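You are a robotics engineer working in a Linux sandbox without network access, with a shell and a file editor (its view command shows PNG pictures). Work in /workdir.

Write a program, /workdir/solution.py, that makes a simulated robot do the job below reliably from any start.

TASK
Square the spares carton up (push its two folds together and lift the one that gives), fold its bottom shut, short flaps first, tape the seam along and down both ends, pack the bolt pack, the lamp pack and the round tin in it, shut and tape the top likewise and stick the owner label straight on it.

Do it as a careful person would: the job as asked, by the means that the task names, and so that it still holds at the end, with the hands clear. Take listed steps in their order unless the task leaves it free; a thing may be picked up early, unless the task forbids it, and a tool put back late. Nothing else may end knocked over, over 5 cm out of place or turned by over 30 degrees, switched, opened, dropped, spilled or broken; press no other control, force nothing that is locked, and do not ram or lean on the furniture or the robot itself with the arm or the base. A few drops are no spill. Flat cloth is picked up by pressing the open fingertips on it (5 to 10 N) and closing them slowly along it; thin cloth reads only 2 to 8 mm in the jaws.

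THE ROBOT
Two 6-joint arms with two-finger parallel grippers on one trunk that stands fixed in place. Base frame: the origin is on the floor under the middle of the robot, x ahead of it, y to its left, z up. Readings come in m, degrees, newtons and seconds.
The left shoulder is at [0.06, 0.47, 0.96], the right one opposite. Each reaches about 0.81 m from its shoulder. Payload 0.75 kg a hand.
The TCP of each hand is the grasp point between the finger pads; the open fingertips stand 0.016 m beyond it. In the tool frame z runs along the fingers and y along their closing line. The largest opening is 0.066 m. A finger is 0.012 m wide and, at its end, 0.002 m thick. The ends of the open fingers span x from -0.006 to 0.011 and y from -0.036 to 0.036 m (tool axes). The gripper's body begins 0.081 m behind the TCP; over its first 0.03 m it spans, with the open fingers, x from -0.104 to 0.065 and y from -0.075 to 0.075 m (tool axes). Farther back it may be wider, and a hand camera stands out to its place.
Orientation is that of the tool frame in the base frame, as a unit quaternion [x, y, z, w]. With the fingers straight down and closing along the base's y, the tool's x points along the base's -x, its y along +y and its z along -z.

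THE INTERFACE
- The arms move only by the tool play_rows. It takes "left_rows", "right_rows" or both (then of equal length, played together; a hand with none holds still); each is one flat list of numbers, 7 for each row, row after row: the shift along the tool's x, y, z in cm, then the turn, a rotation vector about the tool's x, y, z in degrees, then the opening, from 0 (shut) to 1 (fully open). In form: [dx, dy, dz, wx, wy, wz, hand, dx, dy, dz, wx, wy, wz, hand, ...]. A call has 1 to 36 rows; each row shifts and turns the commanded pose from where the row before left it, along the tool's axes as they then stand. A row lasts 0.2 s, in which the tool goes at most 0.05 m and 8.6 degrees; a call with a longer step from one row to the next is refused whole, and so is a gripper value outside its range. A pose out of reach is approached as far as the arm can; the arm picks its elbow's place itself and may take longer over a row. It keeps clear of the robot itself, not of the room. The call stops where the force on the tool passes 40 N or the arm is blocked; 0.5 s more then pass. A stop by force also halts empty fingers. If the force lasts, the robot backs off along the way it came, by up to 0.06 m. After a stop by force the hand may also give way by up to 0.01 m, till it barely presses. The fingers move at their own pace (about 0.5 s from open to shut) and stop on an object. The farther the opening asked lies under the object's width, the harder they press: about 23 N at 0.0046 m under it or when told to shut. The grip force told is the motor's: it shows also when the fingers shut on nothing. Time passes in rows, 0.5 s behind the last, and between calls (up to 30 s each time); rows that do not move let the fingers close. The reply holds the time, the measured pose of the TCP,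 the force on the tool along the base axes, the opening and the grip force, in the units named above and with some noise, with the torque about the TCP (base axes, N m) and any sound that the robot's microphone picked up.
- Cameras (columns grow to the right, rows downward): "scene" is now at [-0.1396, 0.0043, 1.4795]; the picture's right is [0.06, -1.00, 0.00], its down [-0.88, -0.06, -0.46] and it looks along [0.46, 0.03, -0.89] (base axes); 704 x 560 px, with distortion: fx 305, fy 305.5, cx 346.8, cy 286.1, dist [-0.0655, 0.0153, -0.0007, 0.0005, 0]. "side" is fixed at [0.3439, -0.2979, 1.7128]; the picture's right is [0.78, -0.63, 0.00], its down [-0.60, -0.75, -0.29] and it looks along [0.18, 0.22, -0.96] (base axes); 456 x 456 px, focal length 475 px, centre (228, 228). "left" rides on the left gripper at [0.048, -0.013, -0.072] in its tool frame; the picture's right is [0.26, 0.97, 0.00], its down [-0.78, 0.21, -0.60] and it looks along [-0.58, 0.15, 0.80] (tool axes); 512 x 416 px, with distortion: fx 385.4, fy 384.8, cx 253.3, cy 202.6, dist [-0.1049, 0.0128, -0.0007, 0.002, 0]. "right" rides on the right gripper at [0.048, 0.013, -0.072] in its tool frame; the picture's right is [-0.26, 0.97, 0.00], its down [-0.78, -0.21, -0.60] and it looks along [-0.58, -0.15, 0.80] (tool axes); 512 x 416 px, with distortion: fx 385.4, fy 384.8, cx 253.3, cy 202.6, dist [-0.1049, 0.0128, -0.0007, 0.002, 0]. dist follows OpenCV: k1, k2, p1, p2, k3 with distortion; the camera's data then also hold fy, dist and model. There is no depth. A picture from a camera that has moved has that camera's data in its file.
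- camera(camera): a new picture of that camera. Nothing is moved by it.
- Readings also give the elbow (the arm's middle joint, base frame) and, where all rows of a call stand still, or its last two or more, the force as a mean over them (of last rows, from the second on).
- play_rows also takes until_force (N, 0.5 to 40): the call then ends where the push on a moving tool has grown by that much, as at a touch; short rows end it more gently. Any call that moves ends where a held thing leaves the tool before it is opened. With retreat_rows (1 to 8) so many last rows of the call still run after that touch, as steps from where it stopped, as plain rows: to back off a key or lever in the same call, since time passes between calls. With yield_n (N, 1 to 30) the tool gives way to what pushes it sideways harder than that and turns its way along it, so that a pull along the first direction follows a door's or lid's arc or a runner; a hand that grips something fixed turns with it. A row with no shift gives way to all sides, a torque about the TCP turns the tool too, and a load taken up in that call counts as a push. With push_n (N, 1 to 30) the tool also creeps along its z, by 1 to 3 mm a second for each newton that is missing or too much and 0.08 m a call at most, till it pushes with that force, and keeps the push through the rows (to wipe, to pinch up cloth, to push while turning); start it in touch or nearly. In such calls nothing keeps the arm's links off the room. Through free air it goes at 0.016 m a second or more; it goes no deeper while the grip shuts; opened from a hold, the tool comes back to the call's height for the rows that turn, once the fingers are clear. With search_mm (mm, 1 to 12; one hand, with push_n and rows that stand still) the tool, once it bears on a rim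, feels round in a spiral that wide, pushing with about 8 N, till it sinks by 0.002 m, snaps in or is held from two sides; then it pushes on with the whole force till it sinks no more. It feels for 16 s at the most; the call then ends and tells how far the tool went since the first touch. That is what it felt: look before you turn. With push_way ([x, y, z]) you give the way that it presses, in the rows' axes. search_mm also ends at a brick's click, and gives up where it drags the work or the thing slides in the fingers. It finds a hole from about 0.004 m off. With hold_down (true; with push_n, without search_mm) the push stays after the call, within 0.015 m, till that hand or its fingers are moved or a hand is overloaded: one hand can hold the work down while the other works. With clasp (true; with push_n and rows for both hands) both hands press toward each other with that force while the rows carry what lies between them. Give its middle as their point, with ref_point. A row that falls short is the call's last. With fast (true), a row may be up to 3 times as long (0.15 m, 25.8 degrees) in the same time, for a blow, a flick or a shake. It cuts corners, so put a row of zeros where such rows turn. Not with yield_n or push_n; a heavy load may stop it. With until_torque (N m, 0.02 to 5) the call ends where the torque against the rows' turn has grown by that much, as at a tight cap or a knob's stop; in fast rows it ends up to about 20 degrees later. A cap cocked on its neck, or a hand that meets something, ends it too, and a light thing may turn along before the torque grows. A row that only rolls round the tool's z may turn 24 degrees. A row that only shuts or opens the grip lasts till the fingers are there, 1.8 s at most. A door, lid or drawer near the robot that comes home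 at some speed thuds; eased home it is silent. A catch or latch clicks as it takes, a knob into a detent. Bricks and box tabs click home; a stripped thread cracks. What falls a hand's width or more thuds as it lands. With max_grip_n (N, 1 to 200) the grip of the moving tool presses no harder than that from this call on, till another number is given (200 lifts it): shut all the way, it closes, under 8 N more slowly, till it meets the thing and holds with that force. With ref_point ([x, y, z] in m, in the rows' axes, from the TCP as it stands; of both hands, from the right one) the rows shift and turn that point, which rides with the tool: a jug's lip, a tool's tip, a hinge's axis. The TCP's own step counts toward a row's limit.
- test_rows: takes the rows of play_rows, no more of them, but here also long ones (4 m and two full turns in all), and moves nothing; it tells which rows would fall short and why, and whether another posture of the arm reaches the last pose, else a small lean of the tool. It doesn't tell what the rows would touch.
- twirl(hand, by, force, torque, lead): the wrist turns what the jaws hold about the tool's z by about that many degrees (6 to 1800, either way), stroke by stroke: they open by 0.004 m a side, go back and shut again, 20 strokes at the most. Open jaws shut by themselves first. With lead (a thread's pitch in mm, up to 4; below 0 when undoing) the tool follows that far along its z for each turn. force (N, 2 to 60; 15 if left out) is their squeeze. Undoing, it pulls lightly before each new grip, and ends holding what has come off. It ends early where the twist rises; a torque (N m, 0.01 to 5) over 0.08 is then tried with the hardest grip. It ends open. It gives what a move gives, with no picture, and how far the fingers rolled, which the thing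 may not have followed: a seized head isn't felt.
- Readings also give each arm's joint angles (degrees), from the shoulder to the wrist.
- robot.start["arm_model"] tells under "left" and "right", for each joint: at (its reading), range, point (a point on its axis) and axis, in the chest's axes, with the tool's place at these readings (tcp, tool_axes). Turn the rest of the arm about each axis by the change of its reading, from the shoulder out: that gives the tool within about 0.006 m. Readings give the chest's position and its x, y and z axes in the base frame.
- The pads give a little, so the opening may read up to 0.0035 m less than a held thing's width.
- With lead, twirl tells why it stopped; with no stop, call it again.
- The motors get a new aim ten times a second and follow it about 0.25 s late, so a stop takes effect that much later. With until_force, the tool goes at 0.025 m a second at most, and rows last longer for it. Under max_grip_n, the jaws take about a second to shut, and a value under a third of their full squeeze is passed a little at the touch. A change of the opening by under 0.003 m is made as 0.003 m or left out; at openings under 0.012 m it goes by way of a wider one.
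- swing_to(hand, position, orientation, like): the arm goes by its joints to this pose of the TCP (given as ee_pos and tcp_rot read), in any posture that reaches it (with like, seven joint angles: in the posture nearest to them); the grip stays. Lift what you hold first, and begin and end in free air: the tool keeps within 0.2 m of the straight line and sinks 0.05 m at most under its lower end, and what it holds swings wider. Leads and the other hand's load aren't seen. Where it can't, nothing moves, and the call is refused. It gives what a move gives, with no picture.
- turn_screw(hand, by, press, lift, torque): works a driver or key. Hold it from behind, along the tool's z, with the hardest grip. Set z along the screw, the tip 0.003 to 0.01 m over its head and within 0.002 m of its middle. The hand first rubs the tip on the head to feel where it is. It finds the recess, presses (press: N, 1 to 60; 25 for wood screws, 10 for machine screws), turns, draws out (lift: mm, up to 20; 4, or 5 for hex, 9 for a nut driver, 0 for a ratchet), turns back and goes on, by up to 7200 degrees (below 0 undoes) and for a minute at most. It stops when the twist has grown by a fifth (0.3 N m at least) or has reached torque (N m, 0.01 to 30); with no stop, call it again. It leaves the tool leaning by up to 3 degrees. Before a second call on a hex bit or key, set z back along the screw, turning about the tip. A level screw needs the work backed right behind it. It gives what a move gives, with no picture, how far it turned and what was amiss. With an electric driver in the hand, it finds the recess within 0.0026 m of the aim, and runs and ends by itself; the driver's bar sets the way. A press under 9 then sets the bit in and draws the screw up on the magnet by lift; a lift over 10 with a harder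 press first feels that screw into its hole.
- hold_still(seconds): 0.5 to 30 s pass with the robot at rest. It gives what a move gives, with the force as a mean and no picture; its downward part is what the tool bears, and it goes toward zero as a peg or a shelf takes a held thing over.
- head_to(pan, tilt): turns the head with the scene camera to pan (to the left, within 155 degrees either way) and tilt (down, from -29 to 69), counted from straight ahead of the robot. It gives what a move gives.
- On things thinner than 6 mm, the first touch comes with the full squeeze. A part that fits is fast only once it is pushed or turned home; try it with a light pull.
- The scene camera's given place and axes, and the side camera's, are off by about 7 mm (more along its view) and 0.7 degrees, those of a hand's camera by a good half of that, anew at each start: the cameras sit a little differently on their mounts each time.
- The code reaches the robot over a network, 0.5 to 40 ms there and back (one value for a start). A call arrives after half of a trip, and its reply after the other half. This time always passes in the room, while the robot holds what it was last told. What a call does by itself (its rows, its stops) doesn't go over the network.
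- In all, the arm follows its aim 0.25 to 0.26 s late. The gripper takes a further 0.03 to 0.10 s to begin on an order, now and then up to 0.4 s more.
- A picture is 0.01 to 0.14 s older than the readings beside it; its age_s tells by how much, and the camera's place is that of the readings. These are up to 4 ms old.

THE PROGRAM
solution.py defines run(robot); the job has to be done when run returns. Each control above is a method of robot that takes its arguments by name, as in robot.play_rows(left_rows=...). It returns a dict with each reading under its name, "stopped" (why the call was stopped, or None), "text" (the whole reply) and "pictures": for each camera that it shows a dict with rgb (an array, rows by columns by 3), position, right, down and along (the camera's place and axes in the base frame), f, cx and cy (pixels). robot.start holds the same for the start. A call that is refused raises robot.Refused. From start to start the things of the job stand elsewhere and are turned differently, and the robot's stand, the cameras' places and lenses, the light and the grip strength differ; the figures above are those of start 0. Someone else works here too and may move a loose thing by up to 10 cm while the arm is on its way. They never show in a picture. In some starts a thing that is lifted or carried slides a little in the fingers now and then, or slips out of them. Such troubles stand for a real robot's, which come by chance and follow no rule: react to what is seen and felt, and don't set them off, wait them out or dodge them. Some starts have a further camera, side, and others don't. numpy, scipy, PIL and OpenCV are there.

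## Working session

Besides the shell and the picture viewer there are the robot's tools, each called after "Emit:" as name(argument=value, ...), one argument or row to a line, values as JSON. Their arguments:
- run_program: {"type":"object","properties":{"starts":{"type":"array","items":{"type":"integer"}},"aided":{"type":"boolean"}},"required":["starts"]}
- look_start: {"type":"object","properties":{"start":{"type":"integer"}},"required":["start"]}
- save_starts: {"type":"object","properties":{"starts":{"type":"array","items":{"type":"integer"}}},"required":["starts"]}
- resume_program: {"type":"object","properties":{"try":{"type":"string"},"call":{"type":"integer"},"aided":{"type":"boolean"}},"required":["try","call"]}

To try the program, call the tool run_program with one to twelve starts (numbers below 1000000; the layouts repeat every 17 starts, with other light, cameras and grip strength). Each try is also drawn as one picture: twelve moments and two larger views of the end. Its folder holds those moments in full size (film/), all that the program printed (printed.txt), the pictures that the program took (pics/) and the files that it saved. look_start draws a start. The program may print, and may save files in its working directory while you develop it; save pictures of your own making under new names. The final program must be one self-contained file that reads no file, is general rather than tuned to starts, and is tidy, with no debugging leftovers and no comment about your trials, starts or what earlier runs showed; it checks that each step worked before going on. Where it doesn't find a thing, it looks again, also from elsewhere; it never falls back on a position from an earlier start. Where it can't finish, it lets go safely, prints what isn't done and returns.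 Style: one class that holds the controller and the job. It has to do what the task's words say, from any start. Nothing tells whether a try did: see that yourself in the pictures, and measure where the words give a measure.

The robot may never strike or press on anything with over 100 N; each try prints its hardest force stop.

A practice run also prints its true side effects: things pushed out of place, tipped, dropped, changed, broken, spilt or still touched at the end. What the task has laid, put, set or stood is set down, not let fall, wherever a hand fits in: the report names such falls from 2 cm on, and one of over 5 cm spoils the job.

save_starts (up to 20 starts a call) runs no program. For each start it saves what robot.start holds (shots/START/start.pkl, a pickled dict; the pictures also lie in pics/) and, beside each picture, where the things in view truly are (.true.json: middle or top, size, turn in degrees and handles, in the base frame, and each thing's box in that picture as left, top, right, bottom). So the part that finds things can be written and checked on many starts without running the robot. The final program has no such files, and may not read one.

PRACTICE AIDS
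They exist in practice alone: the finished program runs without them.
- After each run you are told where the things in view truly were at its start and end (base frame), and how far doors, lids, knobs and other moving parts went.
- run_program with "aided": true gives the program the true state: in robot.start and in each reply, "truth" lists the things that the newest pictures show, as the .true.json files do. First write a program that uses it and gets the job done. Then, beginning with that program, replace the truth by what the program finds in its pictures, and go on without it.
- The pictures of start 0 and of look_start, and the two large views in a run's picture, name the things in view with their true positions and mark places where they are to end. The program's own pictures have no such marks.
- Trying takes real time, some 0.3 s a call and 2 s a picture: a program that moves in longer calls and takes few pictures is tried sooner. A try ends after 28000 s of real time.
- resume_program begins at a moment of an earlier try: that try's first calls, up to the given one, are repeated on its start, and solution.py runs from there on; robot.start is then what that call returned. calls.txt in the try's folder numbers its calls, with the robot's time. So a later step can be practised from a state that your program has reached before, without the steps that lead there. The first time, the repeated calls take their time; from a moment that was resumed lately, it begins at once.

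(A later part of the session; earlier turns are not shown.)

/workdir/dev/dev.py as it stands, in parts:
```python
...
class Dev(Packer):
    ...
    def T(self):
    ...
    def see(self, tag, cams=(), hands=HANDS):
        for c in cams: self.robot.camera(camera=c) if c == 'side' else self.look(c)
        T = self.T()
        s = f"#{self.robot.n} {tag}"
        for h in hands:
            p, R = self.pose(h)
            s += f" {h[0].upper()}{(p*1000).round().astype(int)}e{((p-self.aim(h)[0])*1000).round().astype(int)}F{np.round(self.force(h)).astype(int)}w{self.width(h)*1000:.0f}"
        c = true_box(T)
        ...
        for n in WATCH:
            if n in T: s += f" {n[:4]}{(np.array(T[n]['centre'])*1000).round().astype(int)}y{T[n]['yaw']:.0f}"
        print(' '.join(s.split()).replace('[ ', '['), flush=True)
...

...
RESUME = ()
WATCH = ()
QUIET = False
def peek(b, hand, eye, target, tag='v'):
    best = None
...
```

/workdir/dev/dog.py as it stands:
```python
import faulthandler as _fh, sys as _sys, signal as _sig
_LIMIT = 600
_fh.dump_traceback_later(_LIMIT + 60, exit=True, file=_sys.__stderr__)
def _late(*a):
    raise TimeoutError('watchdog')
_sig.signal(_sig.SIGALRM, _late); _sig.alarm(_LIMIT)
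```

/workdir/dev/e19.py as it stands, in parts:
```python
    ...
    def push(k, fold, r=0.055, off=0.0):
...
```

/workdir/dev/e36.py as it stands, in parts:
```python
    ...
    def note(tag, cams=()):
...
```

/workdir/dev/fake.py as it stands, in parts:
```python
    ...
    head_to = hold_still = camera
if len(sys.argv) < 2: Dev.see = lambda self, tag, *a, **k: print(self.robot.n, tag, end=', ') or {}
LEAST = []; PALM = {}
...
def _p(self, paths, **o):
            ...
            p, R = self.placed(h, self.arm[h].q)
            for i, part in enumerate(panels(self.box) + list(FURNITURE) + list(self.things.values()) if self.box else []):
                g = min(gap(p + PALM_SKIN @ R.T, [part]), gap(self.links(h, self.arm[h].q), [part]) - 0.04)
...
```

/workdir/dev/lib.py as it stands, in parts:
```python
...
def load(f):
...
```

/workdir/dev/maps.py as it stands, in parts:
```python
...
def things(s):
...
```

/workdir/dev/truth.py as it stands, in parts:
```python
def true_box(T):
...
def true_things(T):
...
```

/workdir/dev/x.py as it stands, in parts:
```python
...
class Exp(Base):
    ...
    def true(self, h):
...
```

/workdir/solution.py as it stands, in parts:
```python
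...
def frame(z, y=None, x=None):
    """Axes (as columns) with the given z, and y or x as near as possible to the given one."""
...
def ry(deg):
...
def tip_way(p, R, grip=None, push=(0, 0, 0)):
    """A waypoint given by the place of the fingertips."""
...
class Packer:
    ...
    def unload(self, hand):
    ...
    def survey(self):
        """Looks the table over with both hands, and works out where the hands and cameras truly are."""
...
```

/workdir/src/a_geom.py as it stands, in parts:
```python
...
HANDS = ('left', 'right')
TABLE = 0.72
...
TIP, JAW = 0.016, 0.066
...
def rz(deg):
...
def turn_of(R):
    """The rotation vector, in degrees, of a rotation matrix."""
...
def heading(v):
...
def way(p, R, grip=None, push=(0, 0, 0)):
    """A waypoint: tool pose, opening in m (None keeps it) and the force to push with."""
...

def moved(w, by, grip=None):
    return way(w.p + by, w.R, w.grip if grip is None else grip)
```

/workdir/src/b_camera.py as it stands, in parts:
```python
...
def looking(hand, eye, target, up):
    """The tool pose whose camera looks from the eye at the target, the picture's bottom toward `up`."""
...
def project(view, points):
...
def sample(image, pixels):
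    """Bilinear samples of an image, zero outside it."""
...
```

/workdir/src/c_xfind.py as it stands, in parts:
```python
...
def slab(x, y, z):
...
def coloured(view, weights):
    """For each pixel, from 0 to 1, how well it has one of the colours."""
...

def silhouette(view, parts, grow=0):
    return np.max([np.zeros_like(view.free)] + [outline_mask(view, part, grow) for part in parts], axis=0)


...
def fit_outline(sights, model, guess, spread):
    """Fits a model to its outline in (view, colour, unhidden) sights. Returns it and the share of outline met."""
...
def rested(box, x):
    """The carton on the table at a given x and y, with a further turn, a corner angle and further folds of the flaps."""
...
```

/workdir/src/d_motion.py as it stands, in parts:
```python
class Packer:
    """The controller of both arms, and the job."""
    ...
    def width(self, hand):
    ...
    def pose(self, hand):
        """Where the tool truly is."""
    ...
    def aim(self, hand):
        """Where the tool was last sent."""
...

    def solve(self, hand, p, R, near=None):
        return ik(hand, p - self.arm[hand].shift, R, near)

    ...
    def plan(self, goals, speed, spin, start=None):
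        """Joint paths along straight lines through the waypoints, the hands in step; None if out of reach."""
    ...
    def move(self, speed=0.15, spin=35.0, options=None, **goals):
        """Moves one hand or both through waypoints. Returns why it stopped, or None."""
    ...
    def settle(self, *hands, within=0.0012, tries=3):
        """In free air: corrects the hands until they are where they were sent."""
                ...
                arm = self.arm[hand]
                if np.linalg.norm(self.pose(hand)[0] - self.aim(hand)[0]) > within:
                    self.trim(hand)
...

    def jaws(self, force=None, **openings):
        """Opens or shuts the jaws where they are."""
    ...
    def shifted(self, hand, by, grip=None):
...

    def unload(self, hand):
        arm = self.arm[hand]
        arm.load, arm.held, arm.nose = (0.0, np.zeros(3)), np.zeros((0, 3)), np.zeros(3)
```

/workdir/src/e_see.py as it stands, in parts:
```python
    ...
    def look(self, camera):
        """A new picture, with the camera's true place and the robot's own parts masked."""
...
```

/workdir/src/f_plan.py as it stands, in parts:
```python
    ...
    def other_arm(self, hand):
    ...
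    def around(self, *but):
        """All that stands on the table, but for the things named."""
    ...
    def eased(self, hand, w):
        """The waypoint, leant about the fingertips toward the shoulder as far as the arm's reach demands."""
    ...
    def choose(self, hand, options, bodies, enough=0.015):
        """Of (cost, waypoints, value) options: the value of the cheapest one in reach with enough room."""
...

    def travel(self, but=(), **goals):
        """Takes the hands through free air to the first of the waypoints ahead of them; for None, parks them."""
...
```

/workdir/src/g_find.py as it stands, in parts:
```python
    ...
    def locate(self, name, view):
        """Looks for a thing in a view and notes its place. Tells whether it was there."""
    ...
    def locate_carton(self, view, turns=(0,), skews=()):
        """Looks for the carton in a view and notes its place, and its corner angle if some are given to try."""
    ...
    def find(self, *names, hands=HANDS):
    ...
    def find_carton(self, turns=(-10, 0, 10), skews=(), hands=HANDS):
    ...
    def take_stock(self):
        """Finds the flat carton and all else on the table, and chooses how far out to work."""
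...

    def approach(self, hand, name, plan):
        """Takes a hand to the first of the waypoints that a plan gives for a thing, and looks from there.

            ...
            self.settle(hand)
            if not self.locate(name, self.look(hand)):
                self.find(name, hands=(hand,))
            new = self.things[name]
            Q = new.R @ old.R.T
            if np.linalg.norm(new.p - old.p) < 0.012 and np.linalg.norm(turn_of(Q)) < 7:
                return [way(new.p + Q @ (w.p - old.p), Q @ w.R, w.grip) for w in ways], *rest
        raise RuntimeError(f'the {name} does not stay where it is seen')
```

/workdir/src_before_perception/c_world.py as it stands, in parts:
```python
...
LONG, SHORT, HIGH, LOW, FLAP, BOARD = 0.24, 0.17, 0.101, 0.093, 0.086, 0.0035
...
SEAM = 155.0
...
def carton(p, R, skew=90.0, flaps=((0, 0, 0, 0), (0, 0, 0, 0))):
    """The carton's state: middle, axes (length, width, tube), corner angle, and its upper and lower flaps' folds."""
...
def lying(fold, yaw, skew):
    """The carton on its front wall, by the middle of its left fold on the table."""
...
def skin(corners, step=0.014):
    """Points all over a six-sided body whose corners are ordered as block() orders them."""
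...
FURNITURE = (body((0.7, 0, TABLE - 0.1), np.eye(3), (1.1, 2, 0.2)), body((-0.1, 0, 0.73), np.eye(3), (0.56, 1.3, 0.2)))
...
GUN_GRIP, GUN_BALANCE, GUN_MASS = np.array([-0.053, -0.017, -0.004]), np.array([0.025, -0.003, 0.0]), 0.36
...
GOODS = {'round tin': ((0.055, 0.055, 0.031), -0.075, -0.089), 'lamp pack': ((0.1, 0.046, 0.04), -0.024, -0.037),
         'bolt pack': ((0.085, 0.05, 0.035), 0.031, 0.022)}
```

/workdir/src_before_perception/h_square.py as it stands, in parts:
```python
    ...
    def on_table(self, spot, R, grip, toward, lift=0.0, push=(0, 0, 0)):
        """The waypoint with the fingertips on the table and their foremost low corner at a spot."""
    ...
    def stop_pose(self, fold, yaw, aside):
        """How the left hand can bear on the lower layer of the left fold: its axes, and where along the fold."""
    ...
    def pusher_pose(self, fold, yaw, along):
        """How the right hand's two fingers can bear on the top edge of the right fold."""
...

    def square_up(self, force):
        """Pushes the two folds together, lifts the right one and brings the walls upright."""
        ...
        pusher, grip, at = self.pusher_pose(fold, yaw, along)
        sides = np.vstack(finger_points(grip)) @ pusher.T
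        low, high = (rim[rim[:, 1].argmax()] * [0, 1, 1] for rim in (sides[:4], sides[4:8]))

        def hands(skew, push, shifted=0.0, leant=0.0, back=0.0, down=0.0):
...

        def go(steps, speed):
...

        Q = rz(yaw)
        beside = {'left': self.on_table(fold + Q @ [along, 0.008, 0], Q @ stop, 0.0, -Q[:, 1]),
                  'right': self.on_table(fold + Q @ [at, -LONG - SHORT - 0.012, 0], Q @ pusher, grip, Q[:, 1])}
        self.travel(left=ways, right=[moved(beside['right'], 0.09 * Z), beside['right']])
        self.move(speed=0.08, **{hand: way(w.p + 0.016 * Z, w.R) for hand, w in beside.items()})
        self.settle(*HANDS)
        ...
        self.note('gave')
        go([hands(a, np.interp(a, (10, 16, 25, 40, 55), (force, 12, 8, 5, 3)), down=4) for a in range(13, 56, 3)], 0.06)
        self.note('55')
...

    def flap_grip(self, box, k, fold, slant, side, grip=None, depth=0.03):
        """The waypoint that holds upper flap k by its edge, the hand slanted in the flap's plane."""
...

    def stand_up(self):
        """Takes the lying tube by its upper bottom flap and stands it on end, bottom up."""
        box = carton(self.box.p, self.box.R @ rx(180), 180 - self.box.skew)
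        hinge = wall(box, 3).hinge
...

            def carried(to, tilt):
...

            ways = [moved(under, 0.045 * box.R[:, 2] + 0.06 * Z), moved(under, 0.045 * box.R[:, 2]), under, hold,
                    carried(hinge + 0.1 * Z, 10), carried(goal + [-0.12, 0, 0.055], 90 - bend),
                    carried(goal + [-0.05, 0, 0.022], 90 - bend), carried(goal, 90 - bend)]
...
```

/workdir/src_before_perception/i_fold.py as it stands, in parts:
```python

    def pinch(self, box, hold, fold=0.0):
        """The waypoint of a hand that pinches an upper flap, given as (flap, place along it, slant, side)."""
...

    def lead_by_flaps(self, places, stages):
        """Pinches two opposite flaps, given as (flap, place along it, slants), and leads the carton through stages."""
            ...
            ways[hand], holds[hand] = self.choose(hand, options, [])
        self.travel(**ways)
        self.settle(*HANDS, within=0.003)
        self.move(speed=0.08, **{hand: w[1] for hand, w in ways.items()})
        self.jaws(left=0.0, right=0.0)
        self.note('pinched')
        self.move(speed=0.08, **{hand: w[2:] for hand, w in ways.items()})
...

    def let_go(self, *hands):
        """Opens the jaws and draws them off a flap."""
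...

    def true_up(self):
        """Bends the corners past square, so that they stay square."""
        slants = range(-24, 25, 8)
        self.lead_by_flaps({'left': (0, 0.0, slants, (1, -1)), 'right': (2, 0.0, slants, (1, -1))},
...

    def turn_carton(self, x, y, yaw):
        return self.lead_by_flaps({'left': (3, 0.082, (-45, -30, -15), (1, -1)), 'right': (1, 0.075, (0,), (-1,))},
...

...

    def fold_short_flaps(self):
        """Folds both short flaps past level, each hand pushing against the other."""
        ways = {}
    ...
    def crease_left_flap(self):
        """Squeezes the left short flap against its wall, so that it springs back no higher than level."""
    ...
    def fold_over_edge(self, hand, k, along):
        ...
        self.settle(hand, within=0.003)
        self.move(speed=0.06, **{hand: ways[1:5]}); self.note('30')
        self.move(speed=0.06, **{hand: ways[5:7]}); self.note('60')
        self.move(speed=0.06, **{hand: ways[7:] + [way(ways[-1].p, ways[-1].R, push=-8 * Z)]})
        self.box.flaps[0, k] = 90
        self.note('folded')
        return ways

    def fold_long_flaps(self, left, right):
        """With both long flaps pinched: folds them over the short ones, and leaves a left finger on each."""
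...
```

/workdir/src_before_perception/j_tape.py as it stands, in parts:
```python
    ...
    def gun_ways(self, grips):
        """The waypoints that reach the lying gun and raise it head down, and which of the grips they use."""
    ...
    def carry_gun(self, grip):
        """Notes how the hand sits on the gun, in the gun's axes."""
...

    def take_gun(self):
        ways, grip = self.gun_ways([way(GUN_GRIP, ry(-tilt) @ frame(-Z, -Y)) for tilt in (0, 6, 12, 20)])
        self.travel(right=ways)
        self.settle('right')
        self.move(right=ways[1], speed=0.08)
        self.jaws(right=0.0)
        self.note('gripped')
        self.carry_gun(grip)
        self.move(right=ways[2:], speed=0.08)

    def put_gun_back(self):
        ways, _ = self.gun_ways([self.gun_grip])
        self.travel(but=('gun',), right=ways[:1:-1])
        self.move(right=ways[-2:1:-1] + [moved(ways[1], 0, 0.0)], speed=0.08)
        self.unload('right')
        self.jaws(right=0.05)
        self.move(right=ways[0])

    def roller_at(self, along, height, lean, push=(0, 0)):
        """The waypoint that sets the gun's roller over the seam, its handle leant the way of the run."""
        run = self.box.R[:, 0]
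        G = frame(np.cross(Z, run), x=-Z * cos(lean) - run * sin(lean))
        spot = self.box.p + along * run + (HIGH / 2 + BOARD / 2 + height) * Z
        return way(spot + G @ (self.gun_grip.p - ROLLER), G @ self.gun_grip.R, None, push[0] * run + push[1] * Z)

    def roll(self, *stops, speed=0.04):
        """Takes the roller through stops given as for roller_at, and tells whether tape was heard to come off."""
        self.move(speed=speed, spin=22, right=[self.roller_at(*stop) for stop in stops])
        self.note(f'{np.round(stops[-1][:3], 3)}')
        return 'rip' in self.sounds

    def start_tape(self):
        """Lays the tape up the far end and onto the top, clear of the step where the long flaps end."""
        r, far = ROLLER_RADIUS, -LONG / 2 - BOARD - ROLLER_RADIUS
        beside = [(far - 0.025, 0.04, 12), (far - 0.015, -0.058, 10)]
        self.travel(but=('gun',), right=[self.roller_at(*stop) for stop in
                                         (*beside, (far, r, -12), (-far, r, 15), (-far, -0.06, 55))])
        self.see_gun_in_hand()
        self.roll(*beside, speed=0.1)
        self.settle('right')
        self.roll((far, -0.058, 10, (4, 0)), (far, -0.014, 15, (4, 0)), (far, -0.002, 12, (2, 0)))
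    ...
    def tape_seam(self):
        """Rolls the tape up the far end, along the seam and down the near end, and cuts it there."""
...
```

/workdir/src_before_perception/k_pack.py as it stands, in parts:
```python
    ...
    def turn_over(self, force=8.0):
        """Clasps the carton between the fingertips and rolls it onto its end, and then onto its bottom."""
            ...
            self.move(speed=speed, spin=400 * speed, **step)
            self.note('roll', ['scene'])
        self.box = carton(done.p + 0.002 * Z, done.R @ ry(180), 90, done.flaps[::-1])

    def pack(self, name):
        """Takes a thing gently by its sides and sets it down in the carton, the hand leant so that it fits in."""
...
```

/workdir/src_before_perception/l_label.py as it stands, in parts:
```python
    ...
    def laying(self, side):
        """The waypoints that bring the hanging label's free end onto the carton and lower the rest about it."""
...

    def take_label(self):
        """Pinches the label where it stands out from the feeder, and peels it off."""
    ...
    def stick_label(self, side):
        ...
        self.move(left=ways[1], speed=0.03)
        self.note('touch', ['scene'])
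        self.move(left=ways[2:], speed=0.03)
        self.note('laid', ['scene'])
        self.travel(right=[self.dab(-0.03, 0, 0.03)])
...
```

```bash
cd /workdir && cat >> src/g_find.py <<'E'

    def approach_carton(self, plan):
        """Takes the hands to the first waypoints of a plan, and plans anew if the carton was moved meanwhile."""
        old, (goals, *rest) = self.box, plan()
        self.travel(**goals)
        self.locate_carton(self.look('scene'), range(-30, 31, 10))
        new, self.box = self.box, old
        if not alike(old, new):
            self.travel(left=None, right=None)
            self.find_carton(range(-40, 41, 8))
            goals, *rest = plan()
            self.travel(**goals)
        return goals, *rest

    def inspect(self, hand, target, eyes):
        """A view of a spot from the first of the places to which the hand's camera can well be taken."""
        options = []
        for (k, eye), turn in itertools.product(enumerate(eyes), range(0, 360, 20)):
            w = moved(looking(hand, eye, target, rz(turn) @ X), 0, JAW)
            options.append((1e-3 * k, [w], [w]))
        self.travel(**{hand: self.choose(hand, options, [*FURNITURE, *self.around(), *self.other_arm(hand)], 0.03)})
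        return self.look(hand)
E
python3 - <<'E'
def sub(f,a,b,n=1):
    s=open(f).read(); assert a in s,(f,a); open(f,'w').write(s.replace(a,b,n))
def between(f,a,b,new):
    s=open(f).read(); i=s.index(a); j=s.index(b,i) if b else len(s); open(f,'w').write(s[:i]+new+s[j:])
sub('src/a_geom.py',"\n\n\n\ndef moved","\n\n\ndef moved")
open('src/a_geom.py','a').write('''

def alike(a, b):
    """Whether two poses are the same but for the errors of seeing."""
    return np.linalg.norm(a.p - b.p) < 0.012 and np.linalg.norm(turn_of(a.R @ b.R.T)) < 7

''')
sub('src/g_find.py','''            Q = new.R @ old.R.T
            if np.linalg.norm(new.p - old.p) < 0.012 and np.linalg.norm(turn_of(Q)) < 7:
''','''            if alike(old, new):
                Q = new.R @ old.R.T
''')
sub('src/c_xfind.py','def silhouette','''def showing(view, colour, points):
    """The share of the unhidden ones of some points at which a view shows a colour."""
    pixels = project(view, points)
    seen = sample(view.free * 255, pixels) > 200
    return float(sample(coloured(view, {colour: 1.0}), pixels)[seen].mean()) if seen.any() else 0.0


def silhouette''')
sub('src/d_motion.py','    def solve(self','''    def miss(self, hand):
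        return self.pose(hand)[0] - self.aim(hand)[0]

    def solve(self''')
sub('src/d_motion.py','np.linalg.norm(self.pose(hand)[0] - self.aim(hand)[0]) > within','np.linalg.norm(self.miss(hand)) > within')
sub('src/d_motion.py',"\n\n\n    def unload","\n\n    def unload")
open('src/d_motion.py','a').write('\n')
f='src/h_square.py'
between(f,'    def square_up','        sides = np.vstack','''    def beside_folds(self):
        """The waypoints that set a hand beside each fold of the flat carton, and how the hands are to push."""
        fold = self.box.p + self.box.R @ [(LONG + SHORT) / 2, 0, 0]
        fold[2], yaw = TABLE, heading(self.box.R[:, 2])
        aside, Q = np.array([self.depth, 0.05, TABLE]), rz(yaw)
        left, stop, more, along = self.stop_pose(fold, yaw, aside)
        pusher, grip, at = self.pusher_pose(fold, yaw, along)
        right = self.on_table(fold + Q @ [at, -LONG - SHORT - 0.012, 0], Q @ pusher, grip, Q[:, 1])
        return ({'left': left, 'right': [moved(right, 0.09 * Z), right]},
                (fold, yaw, aside), (stop, more, along), (pusher, grip, at))

    def push_folds(self, force):
        """Pushes the two folds together, lifts the right one and brings the walls upright."""
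        goals, (fold, yaw, aside), (stop, more, along), (pusher, grip, at) = self.approach_carton(self.beside_folds)
''')
between(f,'        Q = rz(yaw)\n        beside','        self.move(speed=0.08, **{hand: way(w.p + 0.016','''        beside = {hand: ways[1] for hand, ways in goals.items()}
''')
between(f,"        go([hands(a, np.interp(a, (10, 16","    def flap_grip",'''        if np.linalg.norm(self.miss('right') - self.miss('left')) < 0.02:
            go([hands(a, np.interp(a, (10, 16, 25, 40, 55), (force, 12, 8, 5, 3)), down=4) for a in range(13, 56, 3)], 0.06)
            self.note('55')
            go([hands(55, 2), hands(55, 2, 1), hands(60, 2, 1, 0.3)], 0.06)
            go([hands(a, 2, 1, min(1.0, (a - 50) / 30)) for a in range(65, 91, 5)], 0.07)
            self.note('square')
            go([hands(a, 1, 1, np.clip((a - 50) / 30, 0, 1), 0.07 * min(1.0, (90 - a) / 50)) for a in range(85, 29, -5)],
               0.07)
            self.box = lying(aside + 0.07 * Y, 0.0, 28.0)
        else:
            go([hands(10, 0)], 0.02)
        self.move(left=self.shifted('left', [0, 0.01, 0.1]),
                  right=[self.shifted('right', [0, -0.025, 0.02]), self.shifted('right', [0, -0.03, 0.1])])

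    def square_up(self):
        for force in (18, 20, 22):
            self.push_folds(force)
            self.find_carton(skews=(2, 15, 28, 40))
            if self.box.skew > 15:
                return
            self.box.skew = 2.0
            self.find_carton()
        raise RuntimeError('the carton does not open')

''')
between(f,'    def stand_up','        box = carton(self.box.p','''    def standing_up(self):
        """The waypoints that take the lying tube by its upper bottom flap and stand it on end, bottom up."""
''')
between(f,"                    carried(hinge + 0.1 * Z, 10)","    def pinch",'''                    carried(hinge + 0.1 * Z, 10)]
            ways += [carried(goal + [x, 0, z], 90 - bend) for x, z in ((-0.12, 0.06), (-0.02, 0.04), (-0.015, 0.014), (0, 0))]
            options.append((1e-4 * (slant - 22) + 3e-4 * (bend - 35), ways, ways))
        return [{'right': self.choose('right', options, [FURNITURE[1], *self.around('carton')])}]

    def stand_up(self):
        self.travel(left=None, right=None)
        for _ in range(3):
            self.find_carton(skews=(15, 28, 40))
            ways = self.approach_carton(self.standing_up)[0]['right']
            self.move(right=ways[1], speed=0.1)
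            self.settle('right')
            self.move(right=ways[2:4], speed=0.06)
            self.note('scooped')
            self.jaws(right=0.0)
            self.note('pinched')
            if self.width('right') > 0.0015:
                break
            self.move(right=ways[3::-1], speed=0.08)
        else:
            raise RuntimeError("the lying carton's flap cannot be taken")
        self.move(right=ways[4:6], speed=0.1)
        self.note('hangs')
        self.move(right=ways[6:], speed=0.06)
        self.note('stands')
        self.jaws(right=0.04)
        self.move(right=moved(ways[-1], -0.06 * ways[-1].R[:, 2]))
        self.box = carton([self.depth, -0.04, TABLE + FLAP + HIGH / 2], rz(90), 145)
        self.find_carton(skews=(125, 135, 145, 155))

''')
between(f,'    def lead_by_flaps','    def let_go','''    def leading(self, places, stages):
        """The waypoints that pinch two flaps, given as (flap, place along it, slants, sides), and lead the carton."""
        box, holds, ways = self.box, {}, {}
        path = [box, *(carton(stage.p + 0.007 * Z, stage.R, stage.skew) for stage in (box, *stages)), stages[-1]]
        for hand, (k, along, slants, sides) in places.items():
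            options = []
            for side, slant, bend in itertools.product(sides, slants, (0, 10)):
                held = [self.pinch(stage, (k, along, slant, side), -bend) for stage in path]
                held = [self.eased(hand, moved(held[0], 0.055 * Z, JAW)), moved(held[0], 0, JAW), *held[1:]]
                cost = 1e-4 * (abs(slant) + 3 * bend)
                options.append((cost, held, (held, (k, along, slant, side))))
            ways[hand], holds[hand] = self.choose(hand, options, [])
        return ways, holds

    def lead_by_flaps(self, places, stages):
        """Leads the carton through stages by two opposite flaps, and returns how they are held."""
        for _ in range(3):
            ways, holds = self.approach_carton(lambda: self.leading(places, stages))
            self.settle(*HANDS, within=0.003)
            self.move(speed=0.08, **{hand: w[1] for hand, w in ways.items()})
            self.jaws(left=0.0, right=0.0)
            self.note('pinched')
            if min(map(self.width, HANDS)) > 0.0015:
                self.move(speed=0.08, **{hand: w[2:] for hand, w in ways.items()})
                self.box = carton(stages[-1].p, stages[-1].R, stages[-1].skew, self.box.flaps)
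                return holds
            self.let_go(*HANDS)
            self.travel(left=None, right=None)
            self.find_carton(skews=self.box.skew + np.array([-10, 0, 10]))
        raise RuntimeError("the carton's flaps cannot be taken")

''')
between(f,'        slants = range(-24, 25, 8)','    def turn_carton','''        places = {hand: (k, 0.0, range(-24, 25, 8), (1, -1)) for hand, k in zip(HANDS, (0, 2))}
        past = 28.0
        for _ in range(3):
            self.lead_by_flaps(places, [carton([self.depth - 0.01, -0.015, self.box.p[2]], rz(90), skew)
                                        for skew in (90, past, 90)])
            self.let_go(*HANDS)
            self.find_carton(skews=(80, 90, 100))
            if abs(self.box.skew - 90) < 8:
                return
            past = max(15.0, past - (self.box.skew - 90)) if self.box.skew > 90 else 140.0
        raise RuntimeError('the carton does not stay square')

''')
sub(f,"skews=self.box.skew + np.array([-10, 0, 10])","skews=[self.box.skew + more for more in (-10, 0, 10)]")
f='src/i_fold.py'
sub(f,'''    def fold_short_flaps(self):
        """Folds both short flaps past level, each hand pushing against the other."""''','''    def folding_short(self):
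        """The waypoints that fold both short flaps past level, each hand pushing against the other."""''')
sub(f,'''        self.travel(**ways)
        self.settle(*HANDS, within=0.003)
        self.move(speed=0.06, **{hand: w[1:] for hand, w in ways.items()})
        self.note('folded')
''','''        return [ways]

    def fold_short_flaps(self):
        ways = self.approach_carton(self.folding_short)[0]
        self.settle(*HANDS, within=0.003)
        self.move(speed=0.06, **{hand: w[1:] for hand, w in ways.items()})
        self.note('folded')
        if max(self.miss(hand)[2] for hand in HANDS) > 0.02:
            raise RuntimeError('a short flap does not go down')
''')
sub(f,'''        self.move(speed=0.06, **{hand: ways[1:5]}); self.note('30')
        self.move(speed=0.06, **{hand: ways[5:7]}); self.note('60')
        self.move(speed=0.06, **{hand: ways[7:] + [way(ways[-1].p, ways[-1].R, push=-8 * Z)]})
        self.box.flaps[0, k] = 90
        self.note('folded')
''','''        self.move(speed=0.06, **{hand: ways[1:] + [way(ways[-1].p, ways[-1].R, push=-8 * Z)]})
        self.box.flaps[0, k] = 90
        self.note('folded')
        if self.miss(hand)[2] > 0.02:
            raise RuntimeError('a long flap does not go down')
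''')
E
sed -n '/def fold_long_flaps/,$p' src/i_fold.py | tail -3; cat dev/e34.py dev/e35.py dev/e36.py
```

```text
        self.box.flaps[0] = 90
        self.note('astride')
        self.move(right=moved(second[3], 0))
RESUME = ('061_start1', 263)
def main(b):
    sync(b)
    b.fold_long_flaps(**b.turn_carton(b.depth - 0.01, -0.05, SEAM))
    sync(b)
    b.things.update({k: v for k, v in true_things(b.T()).items() if k == 'gun'})
    b.take_gun()
    b.tape_seam()
    b.move(left=b.shifted('left', [0, 0.03, 0.05]))
    b.put_gun_back()
    b.travel(left=None, right=None)
    sync(b)
QUIET = True
RESUME = ('061_start1', 287)
def main(b):
    r, n = .012, .1355
    run = [(-n-.025,.04,12),(-n-.015,-.058,10),(-n,-.014,15),(-n+.027,.02,-12),(-.035,r,-12),(n-.042,r,6),(n-.02,r,15),(n,r,35),(n+.007,0,55),(n,-.053,52),(n,-.057,30),(n+.04,-.057,33),(n+.05,.04,20)]
    for z in (.772,.856):
      for x,y,h in ((.41,-.05,155),(.44,-.05,155)):
        for pitch in (0,8,16,24,34):
            b.carry_gun(way([-.05,-.017,-.002], ry(-pitch) @ frame(-Z, -Y)))
            b.box = carton([x,y,z], rz(h))
            Q = np.array([b.solve('right', w.p, w.R) for a,c in zip(run,run[1:]) for w in [b.roller_at(*s) for s in np.linspace(a,c,6)]])
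            Q[:,[3,5]] = np.unwrap(Q[:,[3,5]], period=360, axis=0)
            print(z,x,y,h,pitch,'q2',Q[:,1].max().round(),'q4',Q[:,3].min().round(),Q[:,3].max().round(),'q5',Q[:,4].min().round(),Q[:,4].argmin()//6,'q6',Q[:,5].min().round(),Q[:,5].max().round())
RESUME = ('062_start1', 321)
WATCH = ['owner label']
def main(b):
    b.box = carton([.447,-.049,.772], rz(156), 90, [[90]*4]*2)
    L = b.things['label']; L.R = L.R @ rz(90); L.size = L.size[[1, 0, 2]]
    N = b.note
    def note(tag, cams=()):
        N(tag, cams)
        if cams and 'owner label' in b.T(): print('    ', {k: b.T()['owner label'][k] for k in ('tilt', 'foot_top_z')})
    b.note = note
    b.stick_label(b.take_label())
    b.travel(left=None, right=None)
    b.note('end', ['scene', 'side'])
QUIET = TrueTraceback (most recent call last):
  File "<stdin>", line 79, in <module>
  File "<stdin>", line 4, in between
ValueError: substring not found
```

```bash
cd /workdir && sed -n '/def beside_folds/,$p' src/h_square.py | grep -n "def \|carried(hinge" ; sed -n '/def stand/,/def pinch/p' src/h_square.py | tail -28; grep -c folding_short src/i_fold.py
```

```text
1:    def beside_folds(self):
12:    def push_folds(self, force):
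18:        def hands(skew, push, shifted=0.0, leant=0.0, back=0.0, down=0.0):
26:        def go(steps, speed):
53:    def square_up(self):
63:    def flap_grip(self, box, k, fold, slant, side, grip=None, depth=0.03):
69:    def standing_up(self):
81:            def carried(to, tilt):
86:                    carried(hinge + 0.1 * Z, 10), carried(goal + [-0.12, 0, 0.055], 90 - bend),
        options = []
        for side, slant, bend in itertools.product((1, -1), (22, 30, 38), (35, 42, 50)):
            hold = moved(self.flap_grip(box, 3, -bend, slant, side, JAW, 0.036), offset)
            under = moved(hold, -min(0.038, hold.p[2] - TABLE - 0.05) * Z)

            def carried(to, tilt):
                turn = ry(tilt) @ rz(-yaw)
                return way(to + turn @ (hold.p - hinge), turn @ hold.R)

            ways = [moved(under, 0.045 * box.R[:, 2] + 0.06 * Z), moved(under, 0.045 * box.R[:, 2]), under, hold,
                    carried(hinge + 0.1 * Z, 10), carried(goal + [-0.12, 0, 0.055], 90 - bend),
                    carried(goal + [-0.05, 0, 0.022], 90 - bend), carried(goal, 90 - bend)]
            options.append((1e-4 * (slant - 22) + 3e-4 * (bend - 35), ways, ways))
        ways = self.choose('right', options, [FURNITURE[1], *self.around('carton')])
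        self.travel(right=ways)
        self.move(right=ways[1], speed=0.1)
        self.settle('right')
        self.move(right=ways[2:4], speed=0.06)
        self.note('scooped')
        self.jaws(right=0.0)
        self.note('pinched')
        self.move(right=ways[4:6], speed=0.1)
        self.note('hangs', ['scene'])
        self.move(right=ways[6:], speed=0.06)
        self.note('stands')
        self.jaws(right=0.04)
        self.move(right=moved(ways[-1], -0.06 * ways[-1].R[:, 2]))
        self.box = carton([self.depth, -0.04, TABLE + FLAP + HIGH / 2], rz(90), 135)
0
```

```bash
cd /workdir && cat > dev/ed.py <<'E'
def sub(f,a,b,n=1):
    s=open(f).read(); assert a in s,(f,a); open(f,'w').write(s.replace(a,b,n))
def between(f,a,b,new):
    s=open(f).read(); assert a in s,(f,a); i=s.index(a); assert not b or b in s[i:],(f,b); j=s.index(b,i) if b else len(s); open(f,'w').write(s[:i]+new+s[j:])
E
python3 - <<'E'
exec(open('dev/ed.py').read())
f='src/h_square.py'
between(f,"                    carried(hinge + 0.1 * Z, 10)",None,'''                    carried(hinge + 0.1 * Z, 10)]
            ways += [carried(goal + [x, 0, z], 90 - bend) for x, z in ((-0.12, 0.06), (-0.02, 0.04), (-0.015, 0.014), (0, 0))]
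            options.append((1e-4 * (slant - 22) + 3e-4 * (bend - 35), ways, ways))
        return [{'right': self.choose('right', options, [FURNITURE[1], *self.around('carton')])}]

    def stand_up(self):
        self.travel(left=None, right=None)
        for _ in range(3):
            self.find_carton(skews=(15, 28, 40))
            ways = self.approach_carton(self.standing_up)[0]['right']
            self.move(right=ways[1], speed=0.1)
            self.settle('right')
            self.move(right=ways[2:4], speed=0.06)
            self.note('scooped')
            self.jaws(right=0.0)
            self.note('pinched')
            if self.width('right') > 0.0015:
                break
            self.move(right=ways[3::-1], speed=0.08)
        else:
            raise RuntimeError("the lying carton's flap cannot be taken")
        self.move(right=[moved(w, 0, 0.0) for w in ways[4:6]], speed=0.1)
        self.note('hangs')
        self.move(right=ways[6:], speed=0.06)
        self.note('stands')
        self.jaws(right=0.04)
        self.move(right=moved(ways[-1], -0.06 * ways[-1].R[:, 2]))
        self.box = carton([self.depth, -0.04, TABLE + FLAP + HIGH / 2], rz(90), 145)
        self.find_carton(skews=(125, 135, 145, 155))
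''')
sub(f,"[moved(w, 0, 0.0) for w in ways[4:6]]","ways[4:6]")
f='src/i_fold.py'
between(f,'    def lead_by_flaps','    def let_go','''    def leading(self, places, stages):
        """The waypoints that pinch two flaps, given as (flap, place along it, slants, sides), and lead the carton."""
        box, holds, ways = self.box, {}, {}
        path = [box, *(carton(stage.p + 0.007 * Z, stage.R, stage.skew) for stage in (box, *stages)), stages[-1]]
        for hand, (k, along, slants, sides) in places.items():
            options = []
            for side, slant, bend in itertools.product(sides, slants, (0, 10)):
                held = [self.pinch(stage, (k, along, slant, side), -bend) for stage in path]
                held = [self.eased(hand, moved(held[0], 0.055 * Z, JAW)), moved(held[0], 0, JAW), *held[1:]]
                cost = 1e-4 * (abs(slant) + 3 * bend)
                options.append((cost, held, (held, (k, along, slant, side))))
            ways[hand], holds[hand] = self.choose(hand, options, [])
        return ways, holds

    def lead_by_flaps(self, places, stages):
        """Leads the carton through stages by two opposite flaps, and returns how they are held."""
        for _ in range(3):
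            ways, holds = self.approach_carton(lambda: self.leading(places, stages))
            self.settle(*HANDS, within=0.003)
            self.move(speed=0.08, **{hand: w[1] for hand, w in ways.items()})
            self.jaws(left=0.0, right=0.0)
            self.note('pinched')
            if min(map(self.width, HANDS)) > 0.0015:
                self.move(speed=0.08, **{hand: w[2:] for hand, w in ways.items()})
                self.box = carton(stages[-1].p, stages[-1].R, stages[-1].skew, self.box.flaps)
                return holds
            self.let_go(*HANDS)
            self.travel(left=None, right=None)
            self.find_carton(skews=[self.box.skew + more for more in (-10, 0, 10)])
        raise RuntimeError("the carton's flaps cannot be taken")

''')
between(f,'        slants = range(-24, 25, 8)','    def turn_carton','''        places = {hand: (k, 0.0, range(-24, 25, 8), (1, -1)) for hand, k in zip(HANDS, (0, 2))}
        past = 28.0
        for _ in range(3):
            self.lead_by_flaps(places, [carton([self.depth - 0.01, -0.015, self.box.p[2]], rz(90), skew)
                                        for skew in (90, past, 90)])
            self.let_go(*HANDS)
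            self.find_carton(skews=(80, 90, 100))
            if abs(self.box.skew - 90) < 8:
                return
            past = max(15.0, past - (self.box.skew - 90)) if self.box.skew > 90 else 140.0
        raise RuntimeError('the carton does not stay square')

''')
sub(f,'''    def fold_short_flaps(self):
        """Folds both short flaps past level, each hand pushing against the other."""''','''    def folding_short(self):
        """The waypoints that fold both short flaps past level, each hand pushing against the other."""''')
sub(f,'''        self.travel(**ways)
        self.settle(*HANDS, within=0.003)
        self.move(speed=0.06, **{hand: w[1:] for hand, w in ways.items()})
        self.note('folded')
''','''        return [ways]

    def fold_short_flaps(self):
        ways = self.approach_carton(self.folding_short)[0]
        self.settle(*HANDS, within=0.003)
        self.move(speed=0.06, **{hand: w[1:] for hand, w in ways.items()})
        self.note('folded')
        if max(self.miss(hand)[2] for hand in HANDS) > 0.02:
            raise RuntimeError('a short flap does not go down')
''')
sub(f,'''        self.move(speed=0.06, **{hand: ways[1:5]}); self.note('30')
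        self.move(speed=0.06, **{hand: ways[5:7]}); self.note('60')
        self.move(speed=0.06, **{hand: ways[7:] + [way(ways[-1].p, ways[-1].R, push=-8 * Z)]})
        self.box.flaps[0, k] = 90
        self.note('folded')
''','''        self.move(speed=0.06, **{hand: ways[1:] + [way(ways[-1].p, ways[-1].R, push=-8 * Z)]})
        self.box.flaps[0, k] = 90
        self.note('folded')
        if self.miss(hand)[2] > 0.02:
            raise RuntimeError('a long flap does not go down')
''')
open(f,'a').write('''
    def shut(self):
        """Folds the upper flaps shut, the short ones first; the left hand stays on them."""
        self.fold_short_flaps()
        self.locate_carton(self.look('scene'))
        self.crease_left_flap()
        self.locate_carton(self.look('scene'))
        self.fold_long_flaps(**self.turn_carton(self.depth - 0.01, -0.05, SEAM))
''')
f='src/j_tape.py'
between(f,'    def take_gun','    def roller_at','''    def take_gun(self):
        grips = [way(GUN_GRIP, ry(-tilt) @ frame(-Z, -Y)) for tilt in (0, 6, 12, 20)]
        for _ in range(4):
            ways, grip = self.approach('right', 'gun', lambda: self.gun_ways(grips))
            self.locate_carton(self.look('scene'))
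            self.move(right=ways[:2], speed=0.08)
            self.jaws(right=0.0)
            self.note('gripped')
            if 0.015 < self.width('right') < 0.028:
                self.carry_gun(grip)
                if not self.move(right=ways[2:], speed=0.08) and self.width('right') > 0.015:
                    return
            self.release('right')
            self.find('gun', hands=('right',))
        raise RuntimeError('the tape gun cannot be taken')

    def see_gun_in_hand(self):
        """Looks how the gun has settled in the jaws."""
        (p, R), grip, view = self.pose('right'), self.gun_grip, self.look('scene')

        def gripped(x):
            return way(x[:3], ry(-x[3]) @ frame(-Z, -Y))

        def model(x):
            return [p + (part - x[:3]) @ gripped(x).R @ R.T for part in KINDS['gun'].parts]

        sight = (view, coloured(view, KINDS['gun'].colours), view.free)
        x, quality = max((fit_outline([sight], model, [*grip.p, heading(grip.R[::2, 0]) + more], (0.008, 0.001, 0.004, 8))
                          for more in (5, 15, -5)), key=lambda fit: fit[1])
        self.note(f'  gun in hand {(x * [1000, 1000, 1000, 1]).round(1)} q {quality:.2f}', None)
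        if quality > 0.4:
            self.carry_gun(gripped(x))
        self.note('in hand')

    def put_gun_back(self):
        ways, _ = self.gun_ways([self.gun_grip])
        self.travel(but=('gun',), right=ways[:1:-1])
        self.move(right=ways[-2:1:-1] + [moved(ways[1], 0, 0.0)], speed=0.08)
        self.unload('right')
        self.jaws(right=0.05)
        self.move(right=ways[0])

''')
open(f,'a').write('''
    def tape_gaps(self):
        """Looks at the seam and both ends, and names those that the tape does not cover."""
        def spot(along, across, down):
            return self.box.p + self.box.R @ [along, across, (HIGH + BOARD) / 2 - down]

        def end(sign):
            return [spot(sign * (LONG / 2 + BOARD), 0, down) for down in np.linspace(0.012, 0.034, 8)]

        scene, top = self.look('scene'), [spot(along, 0, 0) for along in np.linspace(-0.11, 0.11, 30)]
        far = self.inspect('right', end(-1)[4], [spot(-0.21, across, -0.1) for across in (0.12, 0.16, 0.08)])
        shares = {'the seam': showing(scene, 'orange', top), 'the near end': showing(scene, 'orange', end(1)),
                  'the far end': showing(far, 'orange', end(-1))}
        self.note(f'  tape {shares}', None)
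        return [part for part, share in shares.items() if share < 0.7]

    def tape(self):
        """Tapes the flaps that the left hand holds shut, and puts the gun back."""
        self.take_gun()
        self.tape_seam()
        self.move(left=self.shifted('left', [0, 0.03, 0.05]))
        self.put_gun_back()
        self.travel(left=None)
        self.find_carton()
        gaps = self.tape_gaps()
''')
sub('src/f_plan.py','    def travel(self','''    def release(self, hand):
        """Opens a hand where it is and lifts it clear."""
        self.unload(hand)
        self.jaws(200, **{hand: min(JAW, self.width(hand) + 0.03)})
        self.move(**{hand: self.eased(hand, self.shifted(hand, 0.09 * Z))})

    def travel(self''')
f='src/k_pack.py'
sub(f,"            self.note('roll', ['scene'])","            self.note('roll')")
between(f,'    def pack(self',None,'''    def taking(self, hand, name, grip):
        """The waypoints that reach one of the goods on the table and lift it."""
        thing, options = self.things[name], []
        for turn in range(0, 360, 15 if name == 'round tin' else 180):
            Q = thing.R @ rz(turn)
            hold = way(thing.p + Q @ grip.p, Q @ grip.R, JAW)
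            ways = [moved(hold, 0.06 * Z), hold, moved(hold, 0.08 * Z)]
            options.append((0.002 * (1 + Q[0, 0]), ways, [ways]))
        return self.choose(hand, options, [FURNITURE[1], *self.around(name)])

    def pack(self, name):
        """Takes a thing gently by its sides and sets it down in the carton, the hand leant so that it fits in."""
        self.find(name)
        size, lowered, set_down = GOODS[name]
        hand, tin = HANDS[int(self.things[name].p[1] < 0)], name == 'round tin'
        grip = tip_way([0.0 if tin else 0.04 - size[0] / 2, 0, size[2] / 2 - 0.014],
                       ry(33) @ frame(-Z, x=-X) if tin else ry(27) @ frame(-Z, x=X))
        ways, = self.approach(hand, name, lambda: self.taking(hand, name, grip))
        self.move(speed=0.06, **{hand: ways[:2]})
        self.jaws(10, **{hand: 0.0})
        self.note('gripped')
        arm = self.arm[hand]
        arm.held, arm.load = (skin(slab(*size)) - grip.p) @ grip.R, (0.05, O)
        del self.things[name]
        self.move(speed=0.08, **{hand: moved(ways[2], 0, 0.0)})
        self.note('lifted', ['scene'])
        Q = self.box.R @ rz(0 if tin else 90)

        def inside(along, height):
            spot = self.box.p + self.box.R @ [along, 0 if tin else -0.035, height + size[2] - 0.014 - (LOW - BOARD) / 2]
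            return tip_way(spot, Q @ grip.R)

        ways = [inside(0.0, 0.2), inside(lowered, 0.13), inside(lowered, 0.007), inside(set_down, 0.004), inside(set_down, -0.001)]
        self.travel(**{hand: ways})
        self.settle(hand)
        self.move(speed=0.08, **{hand: ways[1:3]})
        self.note('down', ['scene'])
        self.move(speed=0.03, **{hand: ways[3:]})
        self.note('set', [hand])
        self.unload(hand)
        self.jaws(200, **{hand: size[1] + 0.006})
        self.move(speed=0.1, **{hand: [inside(set_down, 0.03), inside(lowered, 0.05), ways[1]]})
        self.note('out', [hand])
        self.move(speed=0.1, **{hand: ways[0]})
        self.travel(**{hand: None})
        self.find_carton()

    def pack_all(self):
        self.turn_carton(0.415, 0.005, 90)
        self.let_go(*HANDS)
        self.travel(left=None, right=None)
        self.find_carton()
        for name in GOODS:
            self.pack(name)
''')
sub(f,"        self.box = carton(done.p + 0.002 * Z, done.R @ ry(180), 90, done.flaps[::-1])\n","        self.box = carton(done.p + 0.002 * Z, done.R @ ry(180), 90, done.flaps[::-1])\n        self.find_carton()\n")
sub('src/c_world.py',"0.031, 0.022)}","0.029, 0.019)}")
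f='src/l_label.py'
between(f,'    def take_label','    def dab','''    def peeling(self):
        """The waypoints that pinch the label where it stands out from the feeder and peel it off; which way round."""
        label, options = self.things['label'], []
        for side in (1, -1):
            R = label.R @ ry(25) @ frame(X, y=side * Z)
            hold = tip_way(label.p + label.R @ [-0.041, 0, -0.002], R, 0.03)
            ways = [moved(hold, -0.035 * R[:, 2] - 0.008 * Z), hold, moved(hold, label.R @ [-0.03, 0, 0.075], 0.0),
                    moved(hold, label.R @ [-0.03, 0, 0.13], 0.0)]
            options.append((0.0, ways + self.laying(side), (ways + self.laying(side), side)))
        return self.choose('left', options, [*FURNITURE, *self.around('label', 'feeder', 'carton')])

    def take_label(self):
        ways, side = self.approach('left', 'label', self.peeling, 'scene')
        self.move(left=ways[:2], speed=0.05)
        self.jaws(left=0.0)
        self.move(left=ways[2:4], speed=0.05)
        del self.things['label']
        return side

''')
for t in ("'touch', ['scene']","'laid', ['scene']"): sub(f,t,t.split(',')[0])
for t in ('pressed','open','off'): sub(f,f"'{t}', ['right']",f"'{t}'")
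sub('src/g_find.py',"def approach(self, hand, name, plan):","def approach(self, hand, name, plan, camera=None):")
sub('src/g_find.py',"self.locate(name, self.look(hand)):","self.locate(name, self.look(camera or hand)):")
open('src/m_job.py','w').write('''
    # ---------------------------------------------------------------- the job

    def steps(self):
        self.survey()
        self.take_stock()
        self.square_up()
        self.stand_up()
        self.true_up()
        self.shut()
        self.tape()
        self.turn_over()
        self.pack_all()
        self.shut()
        self.tape()
        self.travel(left=None, right=None)
        self.find('label')
        self.stick_label(self.take_label())
        self.travel(left=None, right=None)
''')
E
cat > dev/w.py <<'E'
WATCH = ['round tin', 'lamp pack', 'bolt pack', 'owner label']
def main(b):
    b.steps()
    b.see('end', ['scene'])
QUIET = True
E
sed -i 's/^_LIMIT = .*/_LIMIT = 2700/' dev/dog.py
python3 - <<'E'
exec(open('/workdir/dev/ed.py').read())
sub('/workdir/dev/dev.py','''            if n in T: s += f" {n[:4]}{(np.array(T[n]['centre'])*1000).round().astype(int)}y{T[n]['yaw']:.0f}"''','''            if n in T and np.abs(np.subtract(T[n]['centre'], LAST.get(n, 0))).max() > .002:
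                LAST[n] = T[n]['centre']; s += f" {n[:4]}{(np.array(T[n]['centre'])*1000).round().astype(int)}y{T[n]['yaw']:.0f}"''')
sub('/workdir/dev/dev.py',"WATCH = ()\n","WATCH = ()\nLAST = {}\n")
E
./mk dev/w.py; python3 -m pyflakes solution.py 2>&1 | head; sed -i 's/list(self.things.values())/self.around("carton")/' dev/fake.py
```

```text
python3.13: No module named pyflakes
```

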